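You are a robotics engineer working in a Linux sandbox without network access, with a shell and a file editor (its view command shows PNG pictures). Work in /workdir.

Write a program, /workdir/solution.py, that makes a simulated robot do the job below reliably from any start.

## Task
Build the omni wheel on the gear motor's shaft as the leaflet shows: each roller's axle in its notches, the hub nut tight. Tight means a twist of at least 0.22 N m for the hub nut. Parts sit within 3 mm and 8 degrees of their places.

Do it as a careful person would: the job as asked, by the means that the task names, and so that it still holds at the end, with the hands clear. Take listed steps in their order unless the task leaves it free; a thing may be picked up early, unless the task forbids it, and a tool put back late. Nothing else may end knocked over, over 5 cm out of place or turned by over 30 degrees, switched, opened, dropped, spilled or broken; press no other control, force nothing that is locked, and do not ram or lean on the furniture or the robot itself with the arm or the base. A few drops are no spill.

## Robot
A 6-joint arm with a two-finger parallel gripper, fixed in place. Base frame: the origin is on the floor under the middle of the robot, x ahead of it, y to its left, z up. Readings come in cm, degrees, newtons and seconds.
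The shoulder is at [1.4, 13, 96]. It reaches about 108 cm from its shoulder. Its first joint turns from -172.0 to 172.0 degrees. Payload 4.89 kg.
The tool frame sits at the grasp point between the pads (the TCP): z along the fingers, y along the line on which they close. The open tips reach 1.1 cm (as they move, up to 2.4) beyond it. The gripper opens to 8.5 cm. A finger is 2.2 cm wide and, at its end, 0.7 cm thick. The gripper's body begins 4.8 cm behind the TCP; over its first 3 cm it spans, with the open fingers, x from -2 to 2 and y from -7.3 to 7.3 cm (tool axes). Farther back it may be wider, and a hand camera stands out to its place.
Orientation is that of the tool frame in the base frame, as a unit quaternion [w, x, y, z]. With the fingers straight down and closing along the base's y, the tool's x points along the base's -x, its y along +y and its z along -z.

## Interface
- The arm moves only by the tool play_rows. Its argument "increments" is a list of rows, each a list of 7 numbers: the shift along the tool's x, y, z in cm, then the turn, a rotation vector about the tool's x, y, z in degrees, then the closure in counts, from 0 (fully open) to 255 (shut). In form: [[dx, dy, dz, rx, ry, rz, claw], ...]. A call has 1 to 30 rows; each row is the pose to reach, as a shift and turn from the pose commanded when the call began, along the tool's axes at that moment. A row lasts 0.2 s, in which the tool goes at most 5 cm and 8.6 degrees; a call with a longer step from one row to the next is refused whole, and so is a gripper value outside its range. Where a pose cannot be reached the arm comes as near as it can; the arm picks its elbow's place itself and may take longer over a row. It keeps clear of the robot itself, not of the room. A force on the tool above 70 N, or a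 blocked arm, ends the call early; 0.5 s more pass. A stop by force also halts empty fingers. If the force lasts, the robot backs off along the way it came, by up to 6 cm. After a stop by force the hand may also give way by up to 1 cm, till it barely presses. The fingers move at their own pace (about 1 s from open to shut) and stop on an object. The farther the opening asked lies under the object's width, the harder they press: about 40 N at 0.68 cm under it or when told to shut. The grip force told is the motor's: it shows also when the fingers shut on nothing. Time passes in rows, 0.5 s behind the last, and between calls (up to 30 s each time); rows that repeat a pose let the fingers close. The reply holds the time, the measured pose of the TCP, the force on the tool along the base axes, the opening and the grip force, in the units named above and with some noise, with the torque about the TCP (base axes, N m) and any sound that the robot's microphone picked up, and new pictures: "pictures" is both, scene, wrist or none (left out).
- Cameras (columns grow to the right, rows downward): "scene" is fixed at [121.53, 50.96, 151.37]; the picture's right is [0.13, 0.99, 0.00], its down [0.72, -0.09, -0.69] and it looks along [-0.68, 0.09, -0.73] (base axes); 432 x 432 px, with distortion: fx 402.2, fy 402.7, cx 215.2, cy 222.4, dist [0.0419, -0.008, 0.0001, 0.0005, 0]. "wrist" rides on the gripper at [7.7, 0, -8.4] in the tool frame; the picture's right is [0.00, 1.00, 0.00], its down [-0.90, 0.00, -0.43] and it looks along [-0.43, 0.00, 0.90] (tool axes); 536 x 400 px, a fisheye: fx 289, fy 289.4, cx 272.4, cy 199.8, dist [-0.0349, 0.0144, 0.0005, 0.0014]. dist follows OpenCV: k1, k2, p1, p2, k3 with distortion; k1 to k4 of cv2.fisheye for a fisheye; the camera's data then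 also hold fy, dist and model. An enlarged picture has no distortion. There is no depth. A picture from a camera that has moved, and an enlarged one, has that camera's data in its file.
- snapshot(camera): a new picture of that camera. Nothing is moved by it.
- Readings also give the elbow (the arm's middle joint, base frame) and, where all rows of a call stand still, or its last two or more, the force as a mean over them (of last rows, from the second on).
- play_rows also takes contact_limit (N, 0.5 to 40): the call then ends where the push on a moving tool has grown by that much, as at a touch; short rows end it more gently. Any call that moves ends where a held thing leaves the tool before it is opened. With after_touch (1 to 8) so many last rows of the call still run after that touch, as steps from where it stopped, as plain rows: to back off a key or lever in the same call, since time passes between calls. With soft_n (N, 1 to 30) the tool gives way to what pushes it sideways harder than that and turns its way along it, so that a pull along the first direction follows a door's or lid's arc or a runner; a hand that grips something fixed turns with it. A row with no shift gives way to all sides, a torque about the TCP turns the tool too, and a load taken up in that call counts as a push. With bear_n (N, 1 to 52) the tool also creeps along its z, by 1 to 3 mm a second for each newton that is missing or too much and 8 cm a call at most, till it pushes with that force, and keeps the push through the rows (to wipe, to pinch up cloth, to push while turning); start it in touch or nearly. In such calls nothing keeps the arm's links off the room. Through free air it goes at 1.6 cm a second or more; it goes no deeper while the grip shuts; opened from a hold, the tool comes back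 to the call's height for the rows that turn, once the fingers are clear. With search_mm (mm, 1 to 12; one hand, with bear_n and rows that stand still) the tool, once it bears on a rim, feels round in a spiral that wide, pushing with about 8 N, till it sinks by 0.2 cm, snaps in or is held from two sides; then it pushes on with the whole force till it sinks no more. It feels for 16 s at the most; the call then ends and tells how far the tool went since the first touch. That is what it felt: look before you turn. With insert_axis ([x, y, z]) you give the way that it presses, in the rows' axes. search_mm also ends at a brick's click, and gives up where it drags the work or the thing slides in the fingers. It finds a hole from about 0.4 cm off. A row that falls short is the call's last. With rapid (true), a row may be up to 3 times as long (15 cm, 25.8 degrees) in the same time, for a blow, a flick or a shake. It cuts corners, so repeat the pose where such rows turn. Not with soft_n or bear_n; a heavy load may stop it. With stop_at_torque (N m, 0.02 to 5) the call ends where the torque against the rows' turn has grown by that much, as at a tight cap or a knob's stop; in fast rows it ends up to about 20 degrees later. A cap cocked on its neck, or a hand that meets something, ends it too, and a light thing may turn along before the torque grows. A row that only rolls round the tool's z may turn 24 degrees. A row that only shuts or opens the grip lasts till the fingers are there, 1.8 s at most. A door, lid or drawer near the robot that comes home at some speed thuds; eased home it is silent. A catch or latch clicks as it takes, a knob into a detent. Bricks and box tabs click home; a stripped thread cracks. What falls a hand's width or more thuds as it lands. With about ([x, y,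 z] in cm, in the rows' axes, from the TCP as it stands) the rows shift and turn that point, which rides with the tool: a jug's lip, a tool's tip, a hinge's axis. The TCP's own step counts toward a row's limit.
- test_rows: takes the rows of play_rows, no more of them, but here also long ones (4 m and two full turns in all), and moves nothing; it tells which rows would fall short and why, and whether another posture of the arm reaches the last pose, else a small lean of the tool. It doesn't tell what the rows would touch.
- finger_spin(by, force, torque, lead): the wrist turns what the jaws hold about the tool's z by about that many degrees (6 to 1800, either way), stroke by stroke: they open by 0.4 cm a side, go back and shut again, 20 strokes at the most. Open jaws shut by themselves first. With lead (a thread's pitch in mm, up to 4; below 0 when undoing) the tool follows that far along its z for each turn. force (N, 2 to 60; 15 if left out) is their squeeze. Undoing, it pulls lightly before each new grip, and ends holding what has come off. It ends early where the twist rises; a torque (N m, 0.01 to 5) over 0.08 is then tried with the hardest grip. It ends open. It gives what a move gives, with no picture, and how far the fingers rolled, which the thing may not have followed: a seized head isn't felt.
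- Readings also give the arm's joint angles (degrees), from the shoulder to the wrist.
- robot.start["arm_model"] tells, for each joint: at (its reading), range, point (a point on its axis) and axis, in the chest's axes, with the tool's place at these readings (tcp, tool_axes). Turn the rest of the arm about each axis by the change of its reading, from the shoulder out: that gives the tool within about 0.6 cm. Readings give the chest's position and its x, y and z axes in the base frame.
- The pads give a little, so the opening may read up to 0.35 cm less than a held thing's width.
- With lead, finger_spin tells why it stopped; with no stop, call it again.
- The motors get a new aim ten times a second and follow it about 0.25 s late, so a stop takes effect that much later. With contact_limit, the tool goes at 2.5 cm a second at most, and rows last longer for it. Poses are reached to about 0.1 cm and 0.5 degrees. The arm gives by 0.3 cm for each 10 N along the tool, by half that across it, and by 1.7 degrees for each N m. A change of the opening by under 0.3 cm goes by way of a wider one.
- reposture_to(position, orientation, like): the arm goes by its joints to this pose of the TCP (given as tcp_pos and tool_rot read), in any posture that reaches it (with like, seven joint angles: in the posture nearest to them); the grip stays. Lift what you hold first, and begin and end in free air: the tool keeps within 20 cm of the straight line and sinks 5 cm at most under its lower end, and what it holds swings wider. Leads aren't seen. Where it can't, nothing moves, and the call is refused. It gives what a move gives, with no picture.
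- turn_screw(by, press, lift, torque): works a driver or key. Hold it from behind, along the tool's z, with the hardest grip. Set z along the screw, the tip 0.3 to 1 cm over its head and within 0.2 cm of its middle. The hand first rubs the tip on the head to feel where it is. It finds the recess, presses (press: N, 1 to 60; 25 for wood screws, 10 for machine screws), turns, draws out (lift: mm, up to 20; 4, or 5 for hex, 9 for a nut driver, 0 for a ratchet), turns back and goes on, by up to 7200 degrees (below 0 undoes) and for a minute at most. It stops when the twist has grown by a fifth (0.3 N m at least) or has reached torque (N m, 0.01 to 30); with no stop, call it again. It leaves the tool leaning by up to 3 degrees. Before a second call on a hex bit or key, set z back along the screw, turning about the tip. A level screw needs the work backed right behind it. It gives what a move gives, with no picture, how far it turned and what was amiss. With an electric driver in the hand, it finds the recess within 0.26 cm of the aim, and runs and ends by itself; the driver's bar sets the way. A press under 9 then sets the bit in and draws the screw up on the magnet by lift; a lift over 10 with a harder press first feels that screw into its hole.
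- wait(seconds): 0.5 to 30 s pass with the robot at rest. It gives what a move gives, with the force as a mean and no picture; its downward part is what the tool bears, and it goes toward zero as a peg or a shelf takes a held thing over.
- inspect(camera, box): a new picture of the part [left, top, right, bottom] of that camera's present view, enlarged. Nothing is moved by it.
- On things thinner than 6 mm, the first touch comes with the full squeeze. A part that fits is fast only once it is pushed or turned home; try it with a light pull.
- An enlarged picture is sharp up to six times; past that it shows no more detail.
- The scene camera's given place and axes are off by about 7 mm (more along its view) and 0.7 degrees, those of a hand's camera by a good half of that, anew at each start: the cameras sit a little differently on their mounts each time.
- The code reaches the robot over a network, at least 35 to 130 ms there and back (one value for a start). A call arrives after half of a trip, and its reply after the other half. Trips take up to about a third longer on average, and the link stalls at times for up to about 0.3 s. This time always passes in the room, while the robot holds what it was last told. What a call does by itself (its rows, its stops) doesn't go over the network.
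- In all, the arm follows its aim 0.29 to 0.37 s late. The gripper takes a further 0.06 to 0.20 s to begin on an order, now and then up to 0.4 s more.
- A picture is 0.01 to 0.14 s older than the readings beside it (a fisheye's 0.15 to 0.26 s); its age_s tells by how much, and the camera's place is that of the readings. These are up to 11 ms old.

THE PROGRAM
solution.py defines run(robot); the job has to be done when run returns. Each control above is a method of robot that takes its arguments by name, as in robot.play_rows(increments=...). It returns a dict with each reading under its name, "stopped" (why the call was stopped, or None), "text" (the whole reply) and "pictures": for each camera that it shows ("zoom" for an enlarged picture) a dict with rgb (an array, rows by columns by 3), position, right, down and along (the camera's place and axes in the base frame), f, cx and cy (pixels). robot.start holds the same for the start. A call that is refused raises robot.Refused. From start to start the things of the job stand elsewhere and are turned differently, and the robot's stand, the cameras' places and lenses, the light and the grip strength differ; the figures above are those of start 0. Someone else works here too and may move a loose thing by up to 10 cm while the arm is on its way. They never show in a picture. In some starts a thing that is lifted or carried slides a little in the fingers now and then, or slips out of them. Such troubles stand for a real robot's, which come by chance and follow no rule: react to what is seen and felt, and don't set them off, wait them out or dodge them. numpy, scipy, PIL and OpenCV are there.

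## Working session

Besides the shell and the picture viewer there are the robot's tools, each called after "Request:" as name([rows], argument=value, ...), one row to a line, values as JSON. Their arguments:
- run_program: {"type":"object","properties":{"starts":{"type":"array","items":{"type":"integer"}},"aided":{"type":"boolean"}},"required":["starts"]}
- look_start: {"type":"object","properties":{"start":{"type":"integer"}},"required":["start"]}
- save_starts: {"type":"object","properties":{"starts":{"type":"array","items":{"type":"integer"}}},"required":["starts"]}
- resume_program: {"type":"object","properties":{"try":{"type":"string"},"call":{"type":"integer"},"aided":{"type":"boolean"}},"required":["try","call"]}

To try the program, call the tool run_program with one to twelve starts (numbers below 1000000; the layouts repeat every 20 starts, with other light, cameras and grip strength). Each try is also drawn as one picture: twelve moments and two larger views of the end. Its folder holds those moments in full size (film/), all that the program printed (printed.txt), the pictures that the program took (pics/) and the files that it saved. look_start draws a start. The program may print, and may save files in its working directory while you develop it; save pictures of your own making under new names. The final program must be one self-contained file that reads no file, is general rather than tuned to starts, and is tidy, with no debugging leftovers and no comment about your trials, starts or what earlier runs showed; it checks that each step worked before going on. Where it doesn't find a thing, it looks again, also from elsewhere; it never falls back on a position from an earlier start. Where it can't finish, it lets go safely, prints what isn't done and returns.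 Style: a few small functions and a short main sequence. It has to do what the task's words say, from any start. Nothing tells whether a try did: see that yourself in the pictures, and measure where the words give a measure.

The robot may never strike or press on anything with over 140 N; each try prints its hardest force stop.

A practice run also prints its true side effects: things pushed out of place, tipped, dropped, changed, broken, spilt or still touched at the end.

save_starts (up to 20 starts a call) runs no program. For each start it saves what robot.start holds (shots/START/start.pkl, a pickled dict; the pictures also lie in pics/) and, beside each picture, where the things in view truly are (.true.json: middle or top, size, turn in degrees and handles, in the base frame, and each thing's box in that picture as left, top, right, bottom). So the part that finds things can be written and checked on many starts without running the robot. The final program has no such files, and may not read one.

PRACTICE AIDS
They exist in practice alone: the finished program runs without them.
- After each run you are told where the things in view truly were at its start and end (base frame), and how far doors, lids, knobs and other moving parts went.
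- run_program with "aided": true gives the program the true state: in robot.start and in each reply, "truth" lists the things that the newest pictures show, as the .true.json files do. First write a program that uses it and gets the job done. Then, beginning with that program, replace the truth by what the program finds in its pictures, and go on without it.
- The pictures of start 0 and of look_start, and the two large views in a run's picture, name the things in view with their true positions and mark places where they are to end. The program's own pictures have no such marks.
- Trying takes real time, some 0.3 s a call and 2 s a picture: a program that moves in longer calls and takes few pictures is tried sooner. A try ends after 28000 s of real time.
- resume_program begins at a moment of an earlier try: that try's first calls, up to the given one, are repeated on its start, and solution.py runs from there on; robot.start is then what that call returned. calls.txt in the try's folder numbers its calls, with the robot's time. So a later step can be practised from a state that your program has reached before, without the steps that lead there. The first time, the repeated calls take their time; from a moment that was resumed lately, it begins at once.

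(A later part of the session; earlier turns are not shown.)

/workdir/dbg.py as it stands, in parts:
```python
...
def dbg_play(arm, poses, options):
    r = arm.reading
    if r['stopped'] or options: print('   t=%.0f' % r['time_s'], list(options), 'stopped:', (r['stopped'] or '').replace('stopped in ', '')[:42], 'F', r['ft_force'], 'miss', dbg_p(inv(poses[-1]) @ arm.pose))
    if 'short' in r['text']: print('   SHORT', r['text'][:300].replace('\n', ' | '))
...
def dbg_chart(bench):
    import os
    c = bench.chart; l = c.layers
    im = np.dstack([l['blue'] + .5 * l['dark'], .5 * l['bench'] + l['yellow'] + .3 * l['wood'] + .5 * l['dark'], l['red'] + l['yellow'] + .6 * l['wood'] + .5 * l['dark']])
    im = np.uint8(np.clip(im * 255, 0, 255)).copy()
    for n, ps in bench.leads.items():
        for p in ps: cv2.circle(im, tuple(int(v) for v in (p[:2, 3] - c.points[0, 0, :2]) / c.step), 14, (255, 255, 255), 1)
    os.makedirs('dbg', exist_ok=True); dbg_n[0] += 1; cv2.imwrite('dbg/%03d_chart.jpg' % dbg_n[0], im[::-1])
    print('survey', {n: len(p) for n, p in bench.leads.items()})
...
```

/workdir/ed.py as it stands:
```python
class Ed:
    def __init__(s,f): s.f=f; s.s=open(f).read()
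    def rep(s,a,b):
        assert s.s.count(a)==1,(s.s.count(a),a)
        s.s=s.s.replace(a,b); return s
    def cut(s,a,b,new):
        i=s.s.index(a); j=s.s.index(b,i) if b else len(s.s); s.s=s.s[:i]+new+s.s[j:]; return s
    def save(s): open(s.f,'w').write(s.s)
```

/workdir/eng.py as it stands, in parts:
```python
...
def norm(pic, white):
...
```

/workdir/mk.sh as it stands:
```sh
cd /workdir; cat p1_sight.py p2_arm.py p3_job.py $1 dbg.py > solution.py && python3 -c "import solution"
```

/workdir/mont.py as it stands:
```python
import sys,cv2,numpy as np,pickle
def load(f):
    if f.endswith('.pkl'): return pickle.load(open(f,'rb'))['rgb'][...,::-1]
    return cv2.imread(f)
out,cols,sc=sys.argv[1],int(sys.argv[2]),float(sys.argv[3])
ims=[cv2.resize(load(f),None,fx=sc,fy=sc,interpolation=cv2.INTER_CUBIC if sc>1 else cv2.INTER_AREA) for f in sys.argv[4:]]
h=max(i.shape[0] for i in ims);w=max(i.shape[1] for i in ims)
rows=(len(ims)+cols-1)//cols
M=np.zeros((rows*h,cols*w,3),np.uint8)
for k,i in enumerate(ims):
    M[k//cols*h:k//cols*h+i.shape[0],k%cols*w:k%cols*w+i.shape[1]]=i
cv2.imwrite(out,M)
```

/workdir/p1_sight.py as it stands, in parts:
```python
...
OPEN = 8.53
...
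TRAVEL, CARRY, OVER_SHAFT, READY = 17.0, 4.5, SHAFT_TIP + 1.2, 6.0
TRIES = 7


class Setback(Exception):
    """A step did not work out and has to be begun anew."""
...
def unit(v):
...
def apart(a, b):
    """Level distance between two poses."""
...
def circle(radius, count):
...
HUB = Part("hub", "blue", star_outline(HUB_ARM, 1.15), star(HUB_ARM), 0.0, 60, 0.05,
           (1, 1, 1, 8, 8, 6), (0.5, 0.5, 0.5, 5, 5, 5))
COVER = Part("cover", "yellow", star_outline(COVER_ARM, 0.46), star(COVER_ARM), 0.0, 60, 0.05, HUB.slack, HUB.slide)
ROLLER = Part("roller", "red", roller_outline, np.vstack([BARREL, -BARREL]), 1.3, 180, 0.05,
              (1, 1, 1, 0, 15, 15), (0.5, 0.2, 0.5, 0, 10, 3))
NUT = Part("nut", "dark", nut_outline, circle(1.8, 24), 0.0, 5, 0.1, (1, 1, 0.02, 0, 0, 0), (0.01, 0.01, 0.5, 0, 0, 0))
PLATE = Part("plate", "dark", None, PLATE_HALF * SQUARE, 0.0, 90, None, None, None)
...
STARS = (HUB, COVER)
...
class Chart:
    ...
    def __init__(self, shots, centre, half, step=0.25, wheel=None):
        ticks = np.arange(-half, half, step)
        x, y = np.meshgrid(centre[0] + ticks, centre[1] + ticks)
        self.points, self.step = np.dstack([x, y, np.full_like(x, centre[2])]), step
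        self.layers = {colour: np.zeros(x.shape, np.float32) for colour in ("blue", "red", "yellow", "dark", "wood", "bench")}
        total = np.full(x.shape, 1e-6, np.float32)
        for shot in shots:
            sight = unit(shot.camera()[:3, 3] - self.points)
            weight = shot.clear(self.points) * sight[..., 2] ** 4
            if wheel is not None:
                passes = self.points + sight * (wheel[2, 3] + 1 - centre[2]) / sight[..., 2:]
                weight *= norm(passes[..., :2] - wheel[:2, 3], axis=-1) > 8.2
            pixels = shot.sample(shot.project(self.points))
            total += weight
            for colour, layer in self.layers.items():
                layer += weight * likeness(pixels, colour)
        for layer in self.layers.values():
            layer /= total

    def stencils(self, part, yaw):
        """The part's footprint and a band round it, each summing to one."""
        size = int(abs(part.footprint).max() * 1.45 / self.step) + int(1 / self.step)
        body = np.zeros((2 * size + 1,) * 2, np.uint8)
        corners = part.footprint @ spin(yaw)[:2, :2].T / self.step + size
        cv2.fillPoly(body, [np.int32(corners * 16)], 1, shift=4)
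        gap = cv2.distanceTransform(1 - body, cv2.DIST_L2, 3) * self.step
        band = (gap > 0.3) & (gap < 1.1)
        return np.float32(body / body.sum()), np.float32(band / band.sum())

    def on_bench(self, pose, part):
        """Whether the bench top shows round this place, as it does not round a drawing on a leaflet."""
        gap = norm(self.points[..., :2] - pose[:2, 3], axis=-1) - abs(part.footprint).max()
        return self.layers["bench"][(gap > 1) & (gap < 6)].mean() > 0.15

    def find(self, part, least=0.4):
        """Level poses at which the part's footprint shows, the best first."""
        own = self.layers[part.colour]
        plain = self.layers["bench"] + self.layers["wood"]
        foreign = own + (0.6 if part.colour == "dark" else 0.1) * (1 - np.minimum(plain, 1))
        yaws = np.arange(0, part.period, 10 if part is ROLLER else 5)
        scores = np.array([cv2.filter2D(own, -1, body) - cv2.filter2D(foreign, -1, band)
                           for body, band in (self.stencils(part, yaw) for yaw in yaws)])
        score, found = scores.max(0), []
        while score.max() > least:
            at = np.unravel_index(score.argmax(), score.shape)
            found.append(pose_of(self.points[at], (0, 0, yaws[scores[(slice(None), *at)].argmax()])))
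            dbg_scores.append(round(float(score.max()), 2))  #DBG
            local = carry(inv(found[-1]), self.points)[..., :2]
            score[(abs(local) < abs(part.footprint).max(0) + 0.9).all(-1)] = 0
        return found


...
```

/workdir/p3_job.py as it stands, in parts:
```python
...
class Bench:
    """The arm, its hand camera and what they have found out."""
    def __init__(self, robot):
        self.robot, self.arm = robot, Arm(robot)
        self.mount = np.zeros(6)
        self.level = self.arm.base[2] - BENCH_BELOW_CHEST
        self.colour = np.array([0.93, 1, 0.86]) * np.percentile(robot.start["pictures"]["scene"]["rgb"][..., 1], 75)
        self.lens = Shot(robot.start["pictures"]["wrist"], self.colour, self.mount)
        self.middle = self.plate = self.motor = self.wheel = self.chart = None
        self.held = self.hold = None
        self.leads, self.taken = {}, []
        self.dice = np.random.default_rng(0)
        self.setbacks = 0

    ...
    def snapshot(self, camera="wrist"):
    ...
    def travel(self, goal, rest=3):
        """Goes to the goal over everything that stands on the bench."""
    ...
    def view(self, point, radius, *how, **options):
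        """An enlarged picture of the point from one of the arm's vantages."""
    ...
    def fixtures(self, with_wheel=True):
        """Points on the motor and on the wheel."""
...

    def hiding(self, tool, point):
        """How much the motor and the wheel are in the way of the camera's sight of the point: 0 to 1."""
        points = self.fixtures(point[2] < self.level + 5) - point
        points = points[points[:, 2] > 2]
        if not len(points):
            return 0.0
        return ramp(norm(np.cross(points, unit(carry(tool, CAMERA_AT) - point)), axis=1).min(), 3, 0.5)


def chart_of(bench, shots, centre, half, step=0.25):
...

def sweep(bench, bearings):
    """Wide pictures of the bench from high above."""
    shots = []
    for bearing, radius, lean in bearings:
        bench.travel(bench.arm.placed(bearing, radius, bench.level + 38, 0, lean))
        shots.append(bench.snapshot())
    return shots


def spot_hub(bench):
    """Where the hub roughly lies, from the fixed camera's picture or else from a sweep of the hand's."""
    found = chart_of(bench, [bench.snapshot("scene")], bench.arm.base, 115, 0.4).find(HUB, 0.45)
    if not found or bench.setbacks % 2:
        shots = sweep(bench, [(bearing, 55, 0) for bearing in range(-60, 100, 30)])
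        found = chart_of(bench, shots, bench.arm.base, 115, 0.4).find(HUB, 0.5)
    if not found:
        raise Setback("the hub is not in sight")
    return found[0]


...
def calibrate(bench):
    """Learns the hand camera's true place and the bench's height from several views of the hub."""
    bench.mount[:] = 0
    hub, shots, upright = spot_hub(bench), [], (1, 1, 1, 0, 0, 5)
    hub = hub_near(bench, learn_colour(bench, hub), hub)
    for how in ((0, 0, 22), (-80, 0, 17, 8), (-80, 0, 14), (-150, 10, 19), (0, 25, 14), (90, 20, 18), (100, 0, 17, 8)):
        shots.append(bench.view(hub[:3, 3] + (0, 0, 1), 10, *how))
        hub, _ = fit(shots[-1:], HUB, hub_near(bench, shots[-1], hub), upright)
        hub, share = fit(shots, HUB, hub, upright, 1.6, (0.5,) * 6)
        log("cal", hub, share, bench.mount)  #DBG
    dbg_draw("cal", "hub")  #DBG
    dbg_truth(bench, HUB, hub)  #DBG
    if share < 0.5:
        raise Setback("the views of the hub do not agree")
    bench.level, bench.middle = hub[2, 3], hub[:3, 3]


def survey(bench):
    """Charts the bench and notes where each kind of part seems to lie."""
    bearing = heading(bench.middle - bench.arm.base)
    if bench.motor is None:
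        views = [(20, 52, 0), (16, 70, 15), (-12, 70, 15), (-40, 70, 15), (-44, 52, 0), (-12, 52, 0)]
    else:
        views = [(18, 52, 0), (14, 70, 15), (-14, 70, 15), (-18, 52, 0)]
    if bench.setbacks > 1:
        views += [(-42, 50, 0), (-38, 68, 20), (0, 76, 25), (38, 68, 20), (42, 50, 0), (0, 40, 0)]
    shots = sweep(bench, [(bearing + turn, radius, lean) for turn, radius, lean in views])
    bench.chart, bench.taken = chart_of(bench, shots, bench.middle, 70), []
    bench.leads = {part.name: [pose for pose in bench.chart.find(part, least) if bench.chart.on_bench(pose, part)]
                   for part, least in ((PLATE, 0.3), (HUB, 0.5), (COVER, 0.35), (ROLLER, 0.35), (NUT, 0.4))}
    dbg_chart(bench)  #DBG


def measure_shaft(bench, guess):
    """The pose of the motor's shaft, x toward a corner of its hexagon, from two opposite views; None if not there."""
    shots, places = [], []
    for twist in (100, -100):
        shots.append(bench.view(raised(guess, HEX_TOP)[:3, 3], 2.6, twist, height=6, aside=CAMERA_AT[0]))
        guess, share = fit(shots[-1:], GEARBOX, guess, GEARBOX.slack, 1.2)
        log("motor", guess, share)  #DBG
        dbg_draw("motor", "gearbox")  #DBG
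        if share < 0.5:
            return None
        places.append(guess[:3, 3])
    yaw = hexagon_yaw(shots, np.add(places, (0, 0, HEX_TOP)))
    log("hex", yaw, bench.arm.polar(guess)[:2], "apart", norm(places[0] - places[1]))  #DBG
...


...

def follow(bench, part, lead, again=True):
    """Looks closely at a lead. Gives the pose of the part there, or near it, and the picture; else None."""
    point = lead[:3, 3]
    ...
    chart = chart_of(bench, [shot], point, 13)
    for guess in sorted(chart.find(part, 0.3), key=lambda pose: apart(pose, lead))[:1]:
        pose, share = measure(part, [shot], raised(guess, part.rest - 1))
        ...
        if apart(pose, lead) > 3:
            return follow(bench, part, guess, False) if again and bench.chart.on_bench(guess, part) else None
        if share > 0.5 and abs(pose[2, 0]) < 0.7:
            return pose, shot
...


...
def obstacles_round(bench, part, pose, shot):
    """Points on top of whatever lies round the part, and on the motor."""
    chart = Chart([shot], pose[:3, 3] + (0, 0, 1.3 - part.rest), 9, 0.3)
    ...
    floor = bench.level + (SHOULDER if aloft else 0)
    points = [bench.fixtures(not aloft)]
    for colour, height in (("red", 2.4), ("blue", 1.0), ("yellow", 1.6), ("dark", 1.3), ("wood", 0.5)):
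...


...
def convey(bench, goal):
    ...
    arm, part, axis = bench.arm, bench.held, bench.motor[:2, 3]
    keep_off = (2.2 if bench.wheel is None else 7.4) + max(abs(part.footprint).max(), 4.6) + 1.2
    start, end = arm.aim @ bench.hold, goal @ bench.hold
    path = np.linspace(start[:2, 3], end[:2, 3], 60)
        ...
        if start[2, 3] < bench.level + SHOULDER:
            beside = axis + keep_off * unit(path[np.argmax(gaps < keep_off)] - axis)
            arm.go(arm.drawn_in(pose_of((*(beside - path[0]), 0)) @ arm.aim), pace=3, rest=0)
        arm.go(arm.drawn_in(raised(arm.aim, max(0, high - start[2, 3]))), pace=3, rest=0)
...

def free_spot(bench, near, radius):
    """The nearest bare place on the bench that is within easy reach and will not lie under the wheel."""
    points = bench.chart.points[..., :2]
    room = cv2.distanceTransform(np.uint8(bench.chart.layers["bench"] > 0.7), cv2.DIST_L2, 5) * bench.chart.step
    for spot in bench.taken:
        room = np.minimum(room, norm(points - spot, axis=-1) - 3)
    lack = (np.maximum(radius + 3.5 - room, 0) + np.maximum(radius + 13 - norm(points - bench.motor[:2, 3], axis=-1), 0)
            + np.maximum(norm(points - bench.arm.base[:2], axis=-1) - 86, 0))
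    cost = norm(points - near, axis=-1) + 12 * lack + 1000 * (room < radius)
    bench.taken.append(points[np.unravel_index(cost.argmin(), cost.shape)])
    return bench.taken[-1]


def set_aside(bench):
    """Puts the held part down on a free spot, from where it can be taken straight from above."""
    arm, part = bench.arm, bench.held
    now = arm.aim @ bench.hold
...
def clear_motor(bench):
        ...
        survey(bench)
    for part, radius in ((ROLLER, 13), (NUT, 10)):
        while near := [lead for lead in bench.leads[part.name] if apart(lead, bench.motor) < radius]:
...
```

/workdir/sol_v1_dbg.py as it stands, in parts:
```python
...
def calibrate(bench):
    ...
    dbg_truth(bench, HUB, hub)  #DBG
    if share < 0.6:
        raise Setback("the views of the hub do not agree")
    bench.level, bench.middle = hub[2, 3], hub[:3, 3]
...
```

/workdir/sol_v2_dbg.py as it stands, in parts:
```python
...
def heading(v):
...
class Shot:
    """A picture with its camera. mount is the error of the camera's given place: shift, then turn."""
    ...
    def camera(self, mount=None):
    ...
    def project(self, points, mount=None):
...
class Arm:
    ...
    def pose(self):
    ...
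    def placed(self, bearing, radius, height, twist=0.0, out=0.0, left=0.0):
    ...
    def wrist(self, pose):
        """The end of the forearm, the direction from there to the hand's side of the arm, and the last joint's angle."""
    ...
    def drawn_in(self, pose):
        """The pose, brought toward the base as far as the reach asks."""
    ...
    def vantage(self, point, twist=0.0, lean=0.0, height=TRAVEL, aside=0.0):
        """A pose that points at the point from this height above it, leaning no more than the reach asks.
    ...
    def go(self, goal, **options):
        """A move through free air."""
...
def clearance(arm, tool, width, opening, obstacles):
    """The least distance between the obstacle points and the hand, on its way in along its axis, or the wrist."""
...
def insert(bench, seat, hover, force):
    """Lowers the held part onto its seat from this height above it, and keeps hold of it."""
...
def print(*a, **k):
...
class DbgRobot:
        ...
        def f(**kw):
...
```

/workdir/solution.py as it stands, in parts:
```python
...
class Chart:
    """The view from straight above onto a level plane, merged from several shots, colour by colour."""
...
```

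View /workdir/v/m.png

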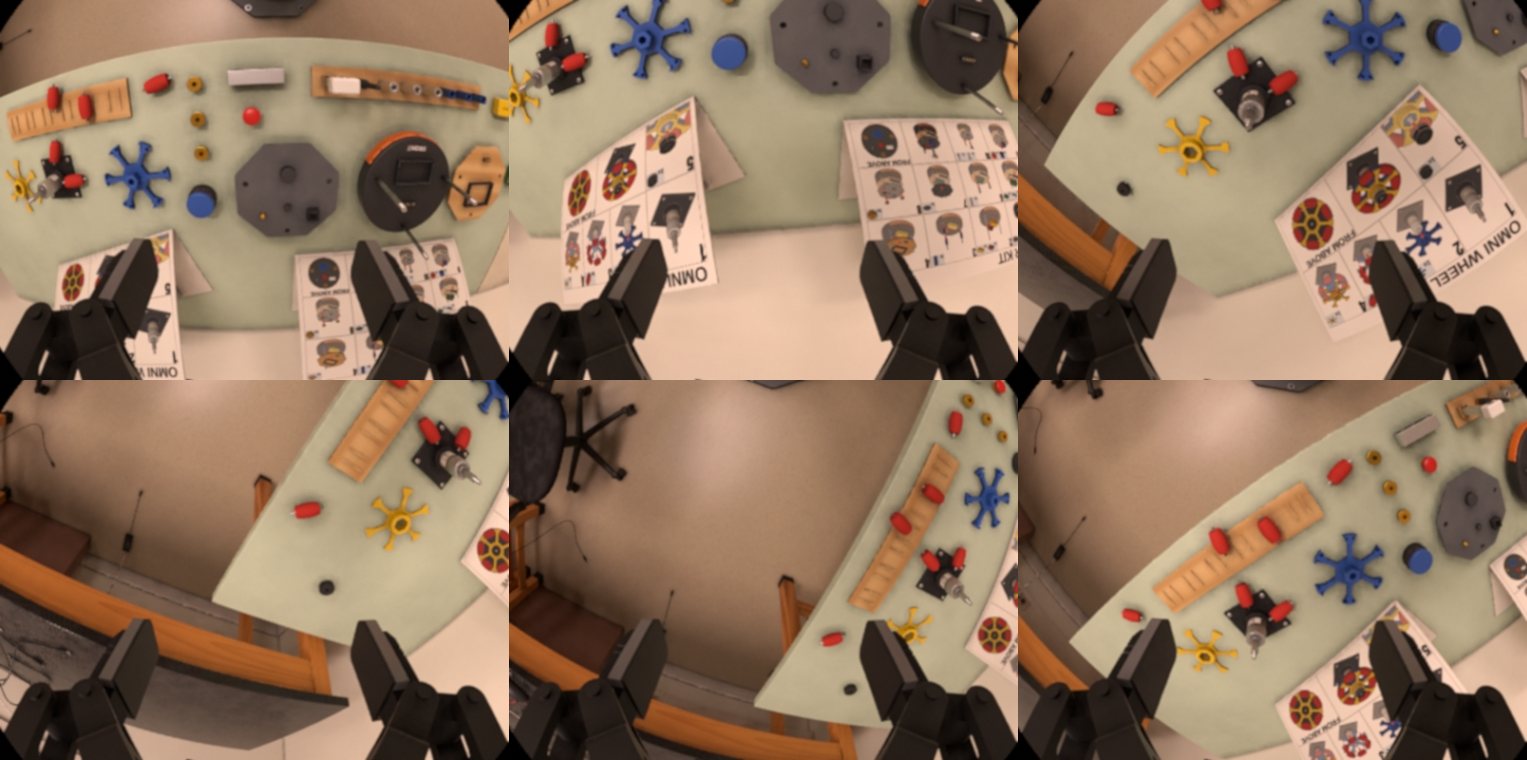

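```bash
cd /workdir && cat > x3.py <<'EOF'

def run(robot):
    import json
    bench = Bench(robot); arm = bench.arm
    hub = spot_hub(bench); b = heading(hub[:3, 3] - arm.base); seen = []
    for turn, radius, lean in ((25, 55, 25), (-10, 55, 25), (-30, 55, 25)):
        arm.go(arm.placed(b + turn, radius, bench.level + 45, 0, lean), rest=3)
        r = robot.snapshot(camera='wrist'); T = r['truth']; T = T['things'] if isinstance(T, dict) else T
        seen += T
    json.dump(seen, open('seen.json', 'w'))
EOF
sh mk.sh x3.py
```

```text
(no output)
```

Request:
run_program(starts=[11,12,4], aided=true)

```text
start 11: the program ran to its end; ended at 13 s after 8 calls; force stops 0; side effects: none; picture: runs/016_start11/film.png
truly, at the start (base frame, cm): notched hub middle [32.4, 62.7, 75.5], turned 92.0 degrees; hub cover middle [68.8, 63.1, 74.9], turned -64.0 degrees; roller middle [25.0, 45.9, 75.3], turned -74.0 degrees; roller middle [40.0, 47.5, 76.1], turned 0.0 degrees; roller middle [47.4, 62.1, 75.8], turned -93.0 degrees; roller middle [51.3, 55.3, 75.5], turned -15.0 degrees; roller middle [76.1, 45.5, 75.3], turned 43.0 degrees; roller middle [48.1, 44.2, 76.1], turned 167.0 degrees; hub nut middle [90.1, 60.3, 74.8], turned 158.0 degrees
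truly, at the end (base frame, cm): notched hub middle [32.4, 62.7, 75.5], turned 92.0 degrees; hub cover middle [68.8, 63.1, 74.9], turned -64.0 degrees; roller middle [25.0, 45.9, 75.3], turned -74.0 degrees; roller middle [40.0, 47.5, 76.1], turned 0.0 degrees; roller middle [47.4, 62.1, 75.8], turned -93.0 degrees; roller middle [51.3, 55.3, 75.5], turned -15.0 degrees; roller middle [76.1, 45.5, 75.3], turned 43.0 degrees; roller middle [48.1, 44.2, 76.1], turned 167.0 degrees; hub nut middle [90.1, 60.3, 74.8], turned 158.0 degrees

start 12: the program ran to its end; ended at 12 s after 8 calls; force stops 0; side effects: none; picture: runs/016_start12/film.png
truly, at the start (base frame, cm): notched hub middle [36.4, 71.5, 75.5], turned 86.0 degrees; hub cover middle [75.9, 68.4, 74.9], turned 94.0 degrees; roller middle [60.1, 74.0, 75.3], turned 125.0 degrees; roller middle [37.9, 58.2, 75.3], turned -95.0 degrees; roller middle [49.3, 59.5, 75.3], turned 48.0 degrees; roller middle [57.5, 60.3, 75.3], turned -103.0 degrees; roller middle [57.9, 51.2, 76.1], turned 0.0 degrees; roller middle [45.8, 47.1, 76.0], turned 179.0 degrees; hub nut middle [49.0, 77.7, 74.8], turned -86.0 degrees
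truly, at the end (base frame, cm): notched hub middle [36.4, 71.5, 75.5], turned 86.0 degrees; hub cover middle [75.9, 68.4, 74.9], turned 94.0 degrees; roller middle [60.1, 74.0, 75.3], turned 125.0 degrees; roller middle [37.9, 58.2, 75.3], turned -95.0 degrees; roller middle [49.3, 59.5, 75.3], turned 48.0 degrees; roller middle [57.5, 60.3, 75.3], turned -103.0 degrees; roller middle [57.9, 51.2, 76.1], turned 0.0 degrees; roller middle [45.8, 47.1, 76.0], turned 179.0 degrees; hub nut middle [49.0, 77.7, 74.8], turned -86.0 degrees

start 4: the program ran to its end; ended at 11 s after 7 calls; force stops 0; side effects: none; picture: runs/016_start4/film.png
truly, at the start (base frame, cm): notched hub middle [32.2, 64.8, 75.5], turned -178.0 degrees; hub cover middle [72.0, 69.5, 74.9], turned -87.0 degrees; roller middle [24.9, 48.2, 75.3], turned -42.0 degrees; roller middle [44.2, 66.3, 75.3], turned -51.0 degrees; roller middle [47.3, 57.6, 75.7], turned 76.0 degrees; roller middle [64.5, 62.8, 75.4], turned -175.0 degrees; roller middle [58.4, 71.0, 75.3], turned -118.0 degrees; roller middle [71.9, 50.9, 75.3], turned 89.0 degrees; hub nut middle [84.4, 52.6, 74.8], turned 5.0 degrees; thumb nut middle [18.5, 58.8, 74.8], turned -90.0 degrees; thumb nut middle [18.5, 52.8, 74.8], turned -90.0 degrees; laser scanner middle [19.5, 67.8, 75.9], turned 0.0 degrees; stop cap middle [9.5, 52.8, 75.2], turned 0.0 degrees; thumb nut middle [18.5, 46.8, 74.8], turned -90.0 degrees; camera mast middle [-3.2, 47.3, 79.9], turned 0.0 degrees; stereo camera middle [8.5, 46.3, 75.3], turned 0.0 degrees
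truly, at the end (base frame, cm): notched hub middle [32.2, 64.8, 75.5], turned -178.0 degrees; hub cover middle [72.0, 69.5, 74.9], turned -87.0 degrees; roller middle [24.9, 48.2, 75.3], turned -42.0 degrees; roller middle [44.2, 66.3, 75.3], turned -51.0 degrees; roller middle [47.3, 57.6, 75.7], turned 76.0 degrees; roller middle [64.5, 62.8, 75.4], turned -175.0 degrees; roller middle [58.4, 71.0, 75.3], turned -118.0 degrees; roller middle [71.9, 50.9, 75.3], turned 89.0 degrees; hub nut middle [84.4, 52.6, 74.8], turned 5.0 degrees
```

```bash
cd /workdir && python3 - <<'EOF'
import json
for s in (11,12,4):
    T=json.load(open(f'runs/016_start{s}/seen.json')); done=set()
    for t in T:
        k=(t['name'],tuple(t.get('centre') or t.get('top')))
        if k in done or t['name'] in('roller','thumb nut') or (s!=11 and t['name']!='leaflet'): continue
        done.add(k); print(s,{a:b for a,b in t.items() if a!='box'})
EOF
```

```text
11 {'name': 'notched hub', 'centre': [32.4, 62.7, 75.5], 'size': [13.5, 14.4, 3.0], 'yaw': 92.0, 'tilt': 0, 'foot_top_z': [74.0, 77.0]}
11 {'name': 'hub cover', 'centre': [68.8, 63.1, 74.9], 'size': [13.3, 14.3, 1.9], 'yaw': -64.0, 'tilt': 0, 'foot_top_z': [74.0, 75.9]}
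11 {'name': 'hub nut', 'centre': [90.1, 60.3, 74.8], 'size': [3.6, 3.6, 1.6], 'yaw': 158.0, 'tilt': 0, 'foot_top_z': [74.0, 75.6]}
11 {'name': 'camera mast', 'centre': [-3.2, 47.3, 79.9], 'size': [4.0, 2.2, 10.2], 'yaw': 0.0, 'tilt': 0, 'foot_top_z': [74.8, 85.0]}
11 {'name': 'antenna', 'centre': [-8.5, 47.3, 79.2], 'size': [1.7, 1.7, 8.8], 'yaw': -90.0, 'tilt': 0, 'foot_top_z': [74.8, 83.6]}
11 {'name': 'stop cap', 'centre': [9.5, 52.8, 75.2], 'size': [3.0, 3.0, 2.4], 'yaw': 0.0, 'tilt': 0, 'foot_top_z': [74.0, 76.4]}
11 {'name': 'top deck', 'centre': [3.8, 66.8, 76.7], 'size': [18.5, 18.5, 2.3], 'yaw': 0.0, 'tilt': 0, 'foot_top_z': [75.6, 77.9]}
11 {'name': 'stereo camera', 'centre': [8.5, 46.3, 75.3], 'size': [8.8, 2.4, 2.6], 'yaw': 0.0, 'tilt': 0, 'foot_top_z': [74.0, 76.6]}
```

```bash
cd /workdir && cat > v/leaf.py <<'EOF'
import sys; sys.path.insert(0,'/workdir')
from sol_v2_dbg import *
import json,glob
from scipy.optimize import least_squares
def load(f):
    p=json.load(open(f[:-4]+'.json')); p['rgb']=cv2.imread(f)[...,::-1]; return Shot(p,(1,1,1),np.zeros(6))
def hit(s,px,z):
    r=least_squares(lambda v:s.project(np.array([*v,z]))-px,s.camera()[:2,3]); return np.round([*r.x,z],1)
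if __name__=='__main__':
    fs=sorted(glob.glob('/workdir/runs/015_start11/pics/*wrist.png'))[2:8]
    a,b=load(fs[1]),load(fs[2])
    print(hit(a,(194.7,101),74),hit(b,(424,89.5),74),hit(a,(58,186),74),hit(b,(270.5,230.5),74),'strut',hit(a,(247,184),74))
    for z in (90,95,100.6): print(hit(a,(219,298),z),hit(b,(331.6,359),z))
EOF
python3 v/leaf.py; python3 mont.py v/m.png 3 0.95 $(ls runs/016_start11/pics/*wrist.png | tail -3) $(ls runs/016_start12/pics/*wrist.png | tail -3)
```

```text
(no output)
```

View /workdir/v/m.png

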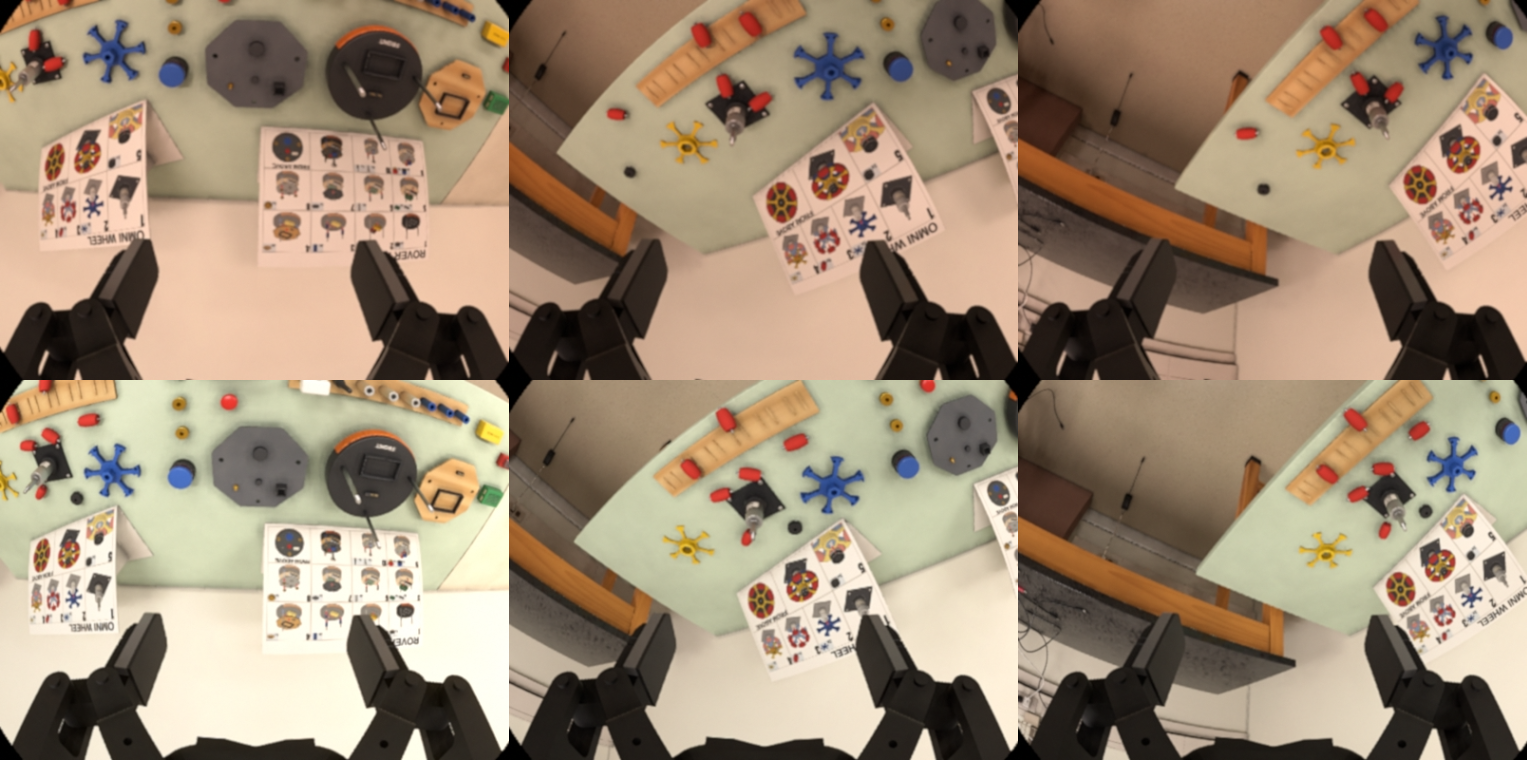

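```bash
cd /workdir && rm -f log.txt && sed -i 's/^import json,glob/import json,glob\nfrom builtins import print/' v/leaf.py && python3 v/leaf.py && cat > v/leaf2.py <<'EOF'
import sys; sys.path.insert(0,'/workdir/v')
from leaf import *
for s,t in ((11,[((873-509),102),((753-509),197),((944-509),231),((794-509),293),((912-509),148)]),(12,[((842-509),519-380),((737-509),593-380),None,((772-509),681-380),((881-509),556-380)])):
    fs=sorted(glob.glob(f'/workdir/runs/016_start{s}/pics/*wrist.png'))[-3:]
    b=load(fs[1])
    print(s,[None if p is None else hit(b,np.array(p)/.95,z) for p,z in zip(t,(74,74,100.6,100.6,74))])
a=load(sorted(glob.glob(f'/workdir/runs/016_start11/pics/*wrist.png'))[-3]); b=load(sorted(glob.glob(f'/workdir/runs/016_start11/pics/*wrist.png'))[-2])
for z in (94,97,100.6,103): print(z,hit(a,np.array((39,251))/.95,z),hit(b,np.array((794-509,293))/.95,z))
EOF
python3 v/leaf2.py
```

```text
[27.5 74.4 74. ] [26.3 75.2 74. ] [68.1 86.7 74. ] [67.3 87.9 74. ] strut [21.7 92.6 74. ]
[ 29.1 107.3  90. ] [ 76.5 135.   90. ]
[26.2 98.8 95. ] [ 70.  119.8  95. ]
[ 23.   89.3 100.6] [ 62.9 102.9 100.6]
11 [array([27. , 74.9, 74. ]), array([67.9, 88.5, 74. ]), array([ 22.4,  90.2, 100.6]), array([ 62.4, 101. , 100.6]), array([21.1, 93.7, 74. ])]
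12 [array([38.2, 81.7, 74. ]), array([78.3, 92.5, 74. ]), None, array([ 73.4, 105.2, 100.6]), array([ 33.2, 100.6,  74. ])]
94 [ 81.6 119.1  94. ] [ 71.7 119.6  94. ]
97 [ 73.8 111.5  97. ] [ 67.5 111.2  97. ]
100.6 [ 64.4 102.4 100.6] [ 62.4 101.  100.6]
103 [ 58.1  96.4 103. ] [ 59.   94.3 103. ]
```

```bash
cd /workdir
cat > v/off.py <<'EOF'
import sys,os; sys.path.insert(0,'/workdir')
from solution import *
import solution as S
import json,glob,pickle
from builtins import print
S.print=lambda *a,**k:None
def pic(f):
    p=json.load(open(f[:-4]+'.json')); p['rgb']=cv2.imread(f)[...,::-1].copy(); return p
def state(run,k=2):
    fs=sorted(glob.glob(f'/workdir/runs/{run}/state*.pk'),key=lambda f:int(f.split('state')[-1][:-3]))
    return pickle.load(open(fs[k],'rb'))
def survey_shots(run):
    d=state(run); fs=sorted(glob.glob(f'/workdir/runs/{run}/pics/*wrist.png'))
    shots=[Shot(pic(f),d['colour'],d['mount']) for f in fs]
    shots=[s for s in shots if abs(s.tool[2,3]-112)<1.5]
    return d,shots
EOF
cat > v/w1.py <<'EOF'
from off import *
ims=[]
for s in (2,4,9,6,10,11,12,14,15,16,18,19):
    d,shots=survey_shots(f'015_start{s}')
    shots=shots[6:12] if s==12 else shots[:6]
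    c=Chart(shots,(*d['motor'][:2,3],75),45,0.25); l=c.layers
    im=np.dstack([l['blue'] + .5 * l['dark'], .5 * l['bench'] + l['yellow'] + .3 * l['wood'] + .5 * l['dark'], l['red'] + l['yellow'] + .6 * l['wood'] + .5 * l['dark']])
    ims.append(np.uint8(np.clip(im*255,0,255))[::-1])
cv2.imwrite('/workdir/v/m.png',np.vstack([np.hstack(ims[i:i+4]) for i in (0,4,8)]))
EOF
sh mk.sh; cd v && python3 w1.py
```

```text
(no output)
```

View /workdir/v/m.png

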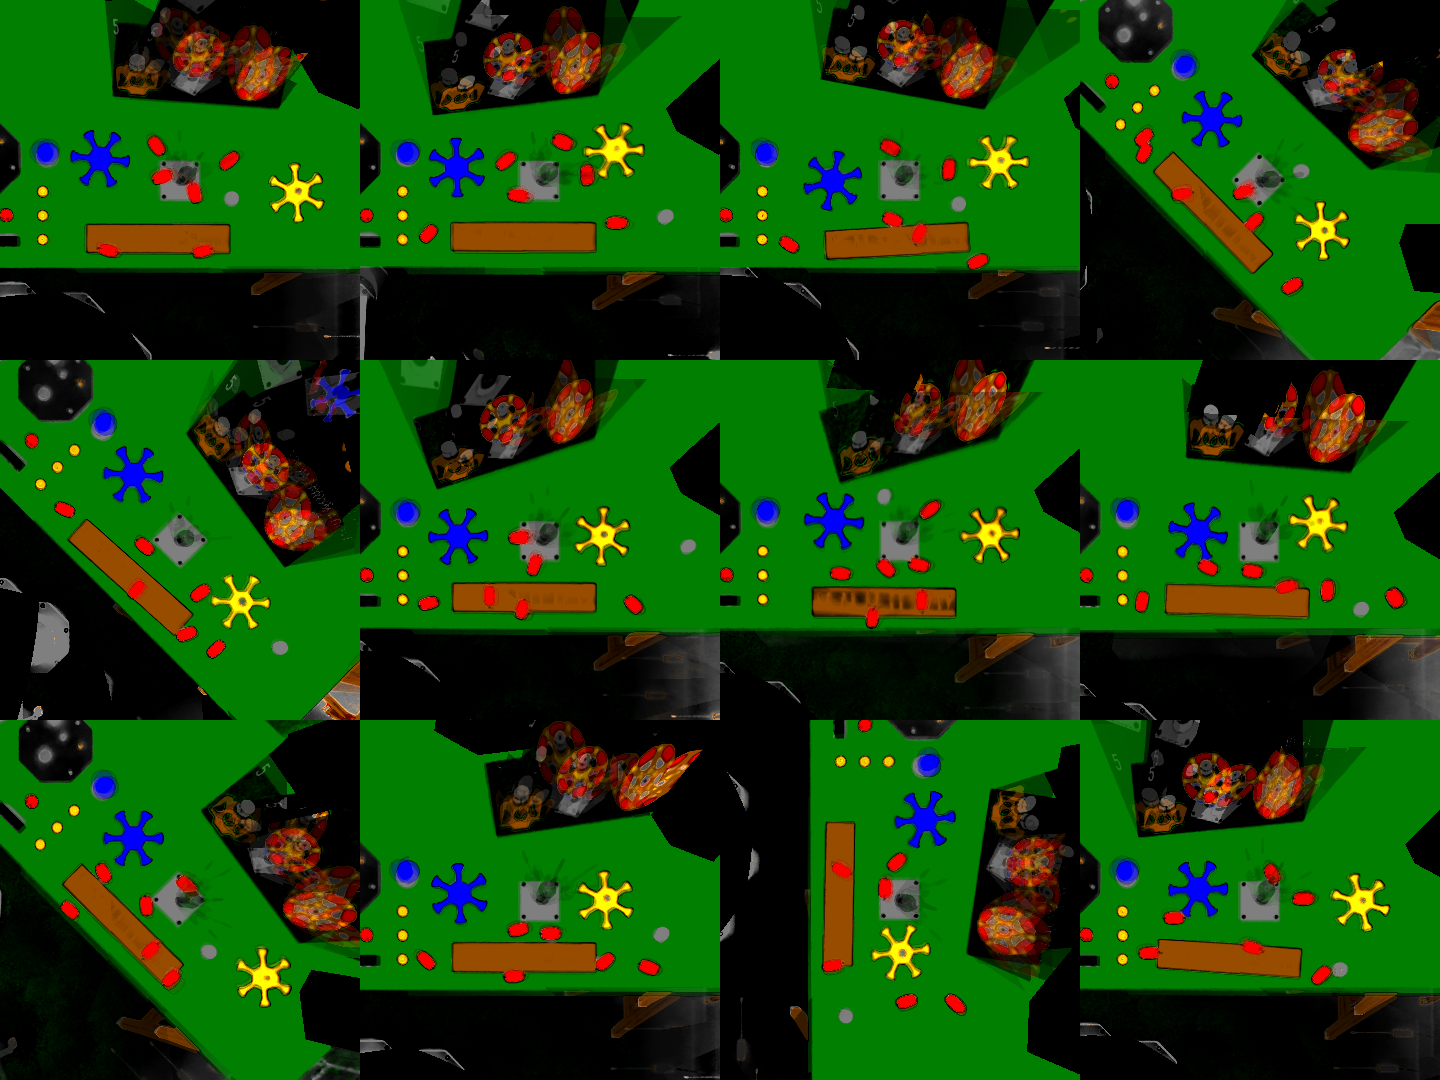

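```bash
cd /workdir && cat > v/edit3.py <<'EOF'
import sys; sys.path.insert(0,'/workdir')
from ed import Ed
e=Ed('p1_sight.py')
e.rep('''        for layer in self.layers.values():
            layer /= total
''','''        for layer in self.layers.values():
            layer /= total
        self.seen = total > 0.01

    def distance_to(self, mask):
        return cv2.distanceTransform(np.uint8(~mask), cv2.DIST_L2, 5) * self.step

    def cells(self, points):
        """Indices of the cells under these points."""
        at = np.clip((points[..., :2] - self.points[0, 0, :2]) / self.step, 0, len(self.points) - 1).astype(int)
        return at[..., 1], at[..., 0]

    def regions(self):
        """The bench top's extent, and where on it something large stands, such as the leaflet."""
        bare = self.distance_to(self.layers["bench"] < 0.6) > 1.5
        _, labels, sizes, _ = cv2.connectedComponentsWithStats(np.uint8(bare))
        large = np.isin(labels, np.flatnonzero(sizes[:, cv2.CC_STAT_AREA] * self.step ** 2 > 150)) & bare
        top = np.zeros(bare.shape, np.uint8)
        if large.any():
            cv2.fillConvexPoly(top, cv2.convexHull(cv2.findNonZero(np.uint8(large))), 1)
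        covered = (self.distance_to(bare) > 2) & self.seen & (top > 0)
        core = self.distance_to(~covered) > 7
        return self.distance_to(top > 0) < 3, covered & (self.distance_to(core) < 10)
''')
e.cut('    def on_bench(','    def find(','')
e.rep('''TRIES = 7
''','''# Something large on the bench is taken for a card that rises so steeply from its edge, to this height.
CARD_SLOPE, CARD_HEIGHT = 2.0, 28.0
TRIES = 7
''')
e.save()

e=Ed('p3_job.py')
e.rep('''        self.middle = self.plate = self.motor = self.wheel = self.chart = None
''','''        self.middle = self.plate = self.motor = self.wheel = None
        self.chart = self.usable = self.leeway = self.cards = None
''')
e.cut('def sweep(','def spot_hub(','''def sweep(bench, views):
    """Wide pictures of the bench from high above."""
    shots = []
    for bearing, radius, twist, lean in views:
        bench.travel(bench.arm.drawn_in(bench.arm.placed(bearing, radius, bench.level + 38, twist, lean)))
        shots.append(bench.snapshot())
    return shots


''')
e.rep('[(bearing, 55, 0) for bearing in','[(bearing, 55, 0, 0) for bearing in')
e.rep('if share < 0.5:\n        raise Setback("the views','if share < 0.6:\n        raise Setback("the views')
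e.cut('def survey(','def measure_shaft(','''def survey_views(bench):
    """Bearing from the kit, radius, twist and lean for each picture; after a setback also from behind and afar."""
    if bench.motor is None:
        views = [(20, 52, 0, 0), (16, 70, 0, 15), (-12, 70, 0, 15), (-40, 70, 0, 15), (-44, 52, 0, 0), (-12, 52, 0, 0)]
    else:
        views = [(22, 52, 0, 0), (16, 70, 0, 15), (-16, 70, 0, 15), (-22, 52, 0, 0)]
    if bench.setbacks:
        views += [(-42, 50, 0, 0), (-38, 68, 0, 20), (-16, 88, -130, 25), (14, 88, -150, 25), (38, 68, 0, 20),
                  (42, 50, 0, 0), (0, 42, 0, 10)]
    return views


def survey(bench):
    """Charts the bench: where the large things stand, and where each kind of part seems to lie."""
    bearing = heading(bench.middle - bench.arm.base)
    shots = sweep(bench, [(bearing + turn, *view) for turn, *view in survey_views(bench)])
    chart = chart_of(bench, shots, bench.middle, 70)
    top, large = chart.regions()
    bench.chart, bench.usable, bench.leeway, bench.taken = chart, top & ~large, chart.distance_to(large), []
    heights = np.minimum(CARD_SLOPE * (chart.distance_to(~large) + 0.5), CARD_HEIGHT)
    bench.cards = (chart.points + heights[..., None] * [0, 0, 1])[::4, ::4][large[::4, ::4]]
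    for part, least in ((PLATE, 0.3), (HUB, 0.5), (COVER, 0.35), (ROLLER, 0.35), (NUT, 0.4)):
        leads = [pose for pose in chart.find(part, least) if bench.on_top(pose)]
        earlier = [old for old in bench.leads.get(part.name, []) if all(apart(old, new) > 3 for new in leads)]
        bench.leads[part.name] = leads + earlier
    dbg_chart(bench)  #DBG


''')
e.rep('''    def hiding(self, tool, point):''','''    def on_top(self, pose):
        """Whether this place is on the bench top, and not a drawing on a leaflet or something on the floor."""
        return self.usable[self.chart.cells(pose[:3, 3])]

    def cards_near(self, point):
        return self.cards[norm(self.cards[:, :2] - point[:2], axis=1) < 32]

    def hiding(self, tool, point):''')
e.cut('def follow(','    for guess in sorted(chart.find(part, 0.3)','''def best_view(bench, point):
    """A picture of the point from where the motor and the wheel hide it least and the hand has room."""
    arm, obstacles = bench.arm, np.vstack([bench.fixtures(), bench.cards_near(point)])

    def cost(how):
        tool = arm.vantage(point, *how)
        cramped = max(0, 1.5 - clearance(arm, tool, OPEN, OPEN, obstacles))
        return bench.hiding(tool, point) + cramped + abs(how[0]) / 500 + abs(how[3]) / 25

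    return bench.view(point, 10.5, *min(product((0, 50, -50, 100, -100, 140, -140), [0], [TRAVEL], (0, -8)), key=cost))


def follow(bench, part, lead, again=True):
    """Looks closely at a lead. Gives the pose of the part there, or near it, and the picture; else None."""
    shot = best_view(bench, lead[:3, 3])
    chart = chart_of(bench, [shot], lead[:3, 3], 13)
''')
e.rep('''    for guess in sorted(chart.find(part, 0.3), key=lambda pose: apart(pose, lead))[:1]:''','''    for guess in sorted(filter(bench.on_top, chart.find(part, 0.3)), key=lambda pose: apart(pose, lead))[:1]:''')
e.rep('if again and bench.chart.on_bench(guess, part) else None','if again else None')
e.rep('if share > 0.5 and abs(pose[2, 0]) < 0.7:','if share > 0.55 and abs(pose[2, 0]) < 0.7:')
e.rep('points = [bench.fixtures(not aloft)]','points = [np.vstack([bench.fixtures(not aloft), bench.cards_near(pose[:3, 3]) - (0, 0, 0)])]'.replace(' - (0, 0, 0)',''))
e.rep('''    """Points on top of whatever lies round the part, and on the motor."""''','''    """Points on top of whatever lies or stands round the part."""''')
e.rep('''    keep_off = (2.2 if bench.wheel is None else 7.4) + max(abs(part.footprint).max(), 4.6) + 1.2
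''','''    reach = (2.2 if bench.wheel is None else 7.4) + abs(part.footprint).max() + 1.5
    keep_off = reach + 2.5 * (part not in STARS)
''')
e.rep('''            beside = axis + keep_off * unit(path[np.argmax(gaps < keep_off)] - axis)
''','''            beside = axis + np.clip(gaps[0], reach, keep_off) * unit(path[np.argmax(gaps < keep_off)] - axis)
''')
e.cut('def free_spot(','def set_aside(','''def free_spot(bench, near, radius):
    """The nearest bare place within easy reach that will not lie under the wheel, with a free way to the motor."""
    chart, axis = bench.chart, bench.motor[:2, 3]
    points = chart.points[..., :2]
    room = chart.distance_to(chart.layers["bench"] < 0.7)
    for spot, size in bench.taken:
        room = np.minimum(room, norm(points - spot, axis=-1) - size)
    leeway = np.min([bench.leeway[chart.cells(axis + k * (points - axis))] for k in np.linspace(0.3, 1, 8)], 0)
    lacks = (radius + 3 - room, radius + 12 - norm(points - axis, axis=-1), 3 * (11 - leeway),
             norm(points - bench.arm.base[:2], axis=-1) - 86)
    cost = norm(points - near, axis=-1) + 12 * np.maximum(lacks, 0).sum(0) + 1000 * (room < radius + 0.5)
    bench.taken.append((points[np.unravel_index(cost.argmin(), cost.shape)], radius))
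    return bench.taken[-1][0]


''')
e.rep('((ROLLER, 13), (NUT, 10))','((ROLLER, 13), (NUT, 11.5))')
e.save()
e=Ed('dbg.py')
e.rep("print('   t=%.0f' % r['time_s'], list(options),","print('   t=%.0f' % r['time_s'], r['tcp_pos'], list(options),")
e.rep("    im = np.uint8(np.clip(im * 255, 0, 255)).copy()\n","    im[bench.leeway == 0] += (.3, 0, .3); im[~bench.usable & (bench.leeway > 0)] *= .5\n    im = np.uint8(np.clip(im * 255, 0, 255)).copy()\n")
e.save()
EOF
python3 v/edit3.py && sh mk.sh && cat > v/w2.py <<'EOF'
from off import *
import types
ims=[]
for s in (2,4,9,6,10,11,12,14,15,16,18,19):
    d,shots=survey_shots(f'015_start{s}')
    shots=shots[:6]
    b=Bench.__new__(Bench); b.__dict__.update(d); b.arm=types.SimpleNamespace(base=d['base']); m=b.motor; b.motor=None; b.leads={}; b.setbacks=0
    S.sweep=lambda *a: shots; S.dbg_chart=lambda b:None
    S.survey(b); b.motor=m; c=b.chart; l=c.layers
    im=np.dstack([l['blue'] + .5 * l['dark'], .5 * l['bench'] + l['yellow'] + .3 * l['wood'] + .5 * l['dark'], l['red'] + l['yellow'] + .6 * l['wood'] + .5 * l['dark']])
    im[b.leeway==0]+=(.4,0,.4); im[~b.usable&(b.leeway>0)]+=(.3,0,0)
    im=np.uint8(np.clip(im*255,0,255)).copy()
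    px=lambda p:tuple(int(v) for v in (p[:2]-c.points[0,0,:2])/c.step)
    for n,ps in b.leads.items():
        for p in ps: cv2.circle(im,px(p[:2,3]),14,(255,255,255),1)
    near=[p for n,r in(('roller',13),('nut',11.5)) for p in b.leads[n] if apart(p,m)<r]
    for p in near+[m,m]:
        sp=free_spot(b,p[:2,3],2.1); cv2.circle(im,px(sp),8,(255,255,0),-1 if p is not m else 2)
        if p is not m: cv2.line(im,px(sp),px(p[:2,3]),(255,255,0),1)
    print(s,{n:len(p) for n,p in b.leads.items()})
    ims.append(im[::-1][100:460,100:460])
cv2.imwrite('/workdir/v/m.png',np.vstack([np.hstack(ims[i:i+4]) for i in (0,4,8)]))
EOF
cd v && python3 w2.py
```

```text
2 {'plate': 1, 'hub': 1, 'cover': 1, 'roller': 7, 'nut': 1}
4 {'plate': 1, 'hub': 1, 'cover': 1, 'roller': 7, 'nut': 1}
9 {'plate': 1, 'hub': 1, 'cover': 1, 'roller': 7, 'nut': 1}
6 {'plate': 1, 'hub': 1, 'cover': 1, 'roller': 7, 'nut': 1}
10 {'plate': 1, 'hub': 1, 'cover': 1, 'roller': 7, 'nut': 1}
11 {'plate': 1, 'hub': 1, 'cover': 1, 'roller': 7, 'nut': 1}
12 {'plate': 1, 'hub': 1, 'cover': 0, 'roller': 7, 'nut': 1}
14 {'plate': 1, 'hub': 1, 'cover': 1, 'roller': 7, 'nut': 1}
15 {'plate': 1, 'hub': 1, 'cover': 1, 'roller': 7, 'nut': 1}
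16 {'plate': 1, 'hub': 1, 'cover': 1, 'roller': 7, 'nut': 1}
18 {'plate': 1, 'hub': 1, 'cover': 1, 'roller': 7, 'nut': 1}
19 {'plate': 1, 'hub': 1, 'cover': 1, 'roller': 7, 'nut': 1}
```

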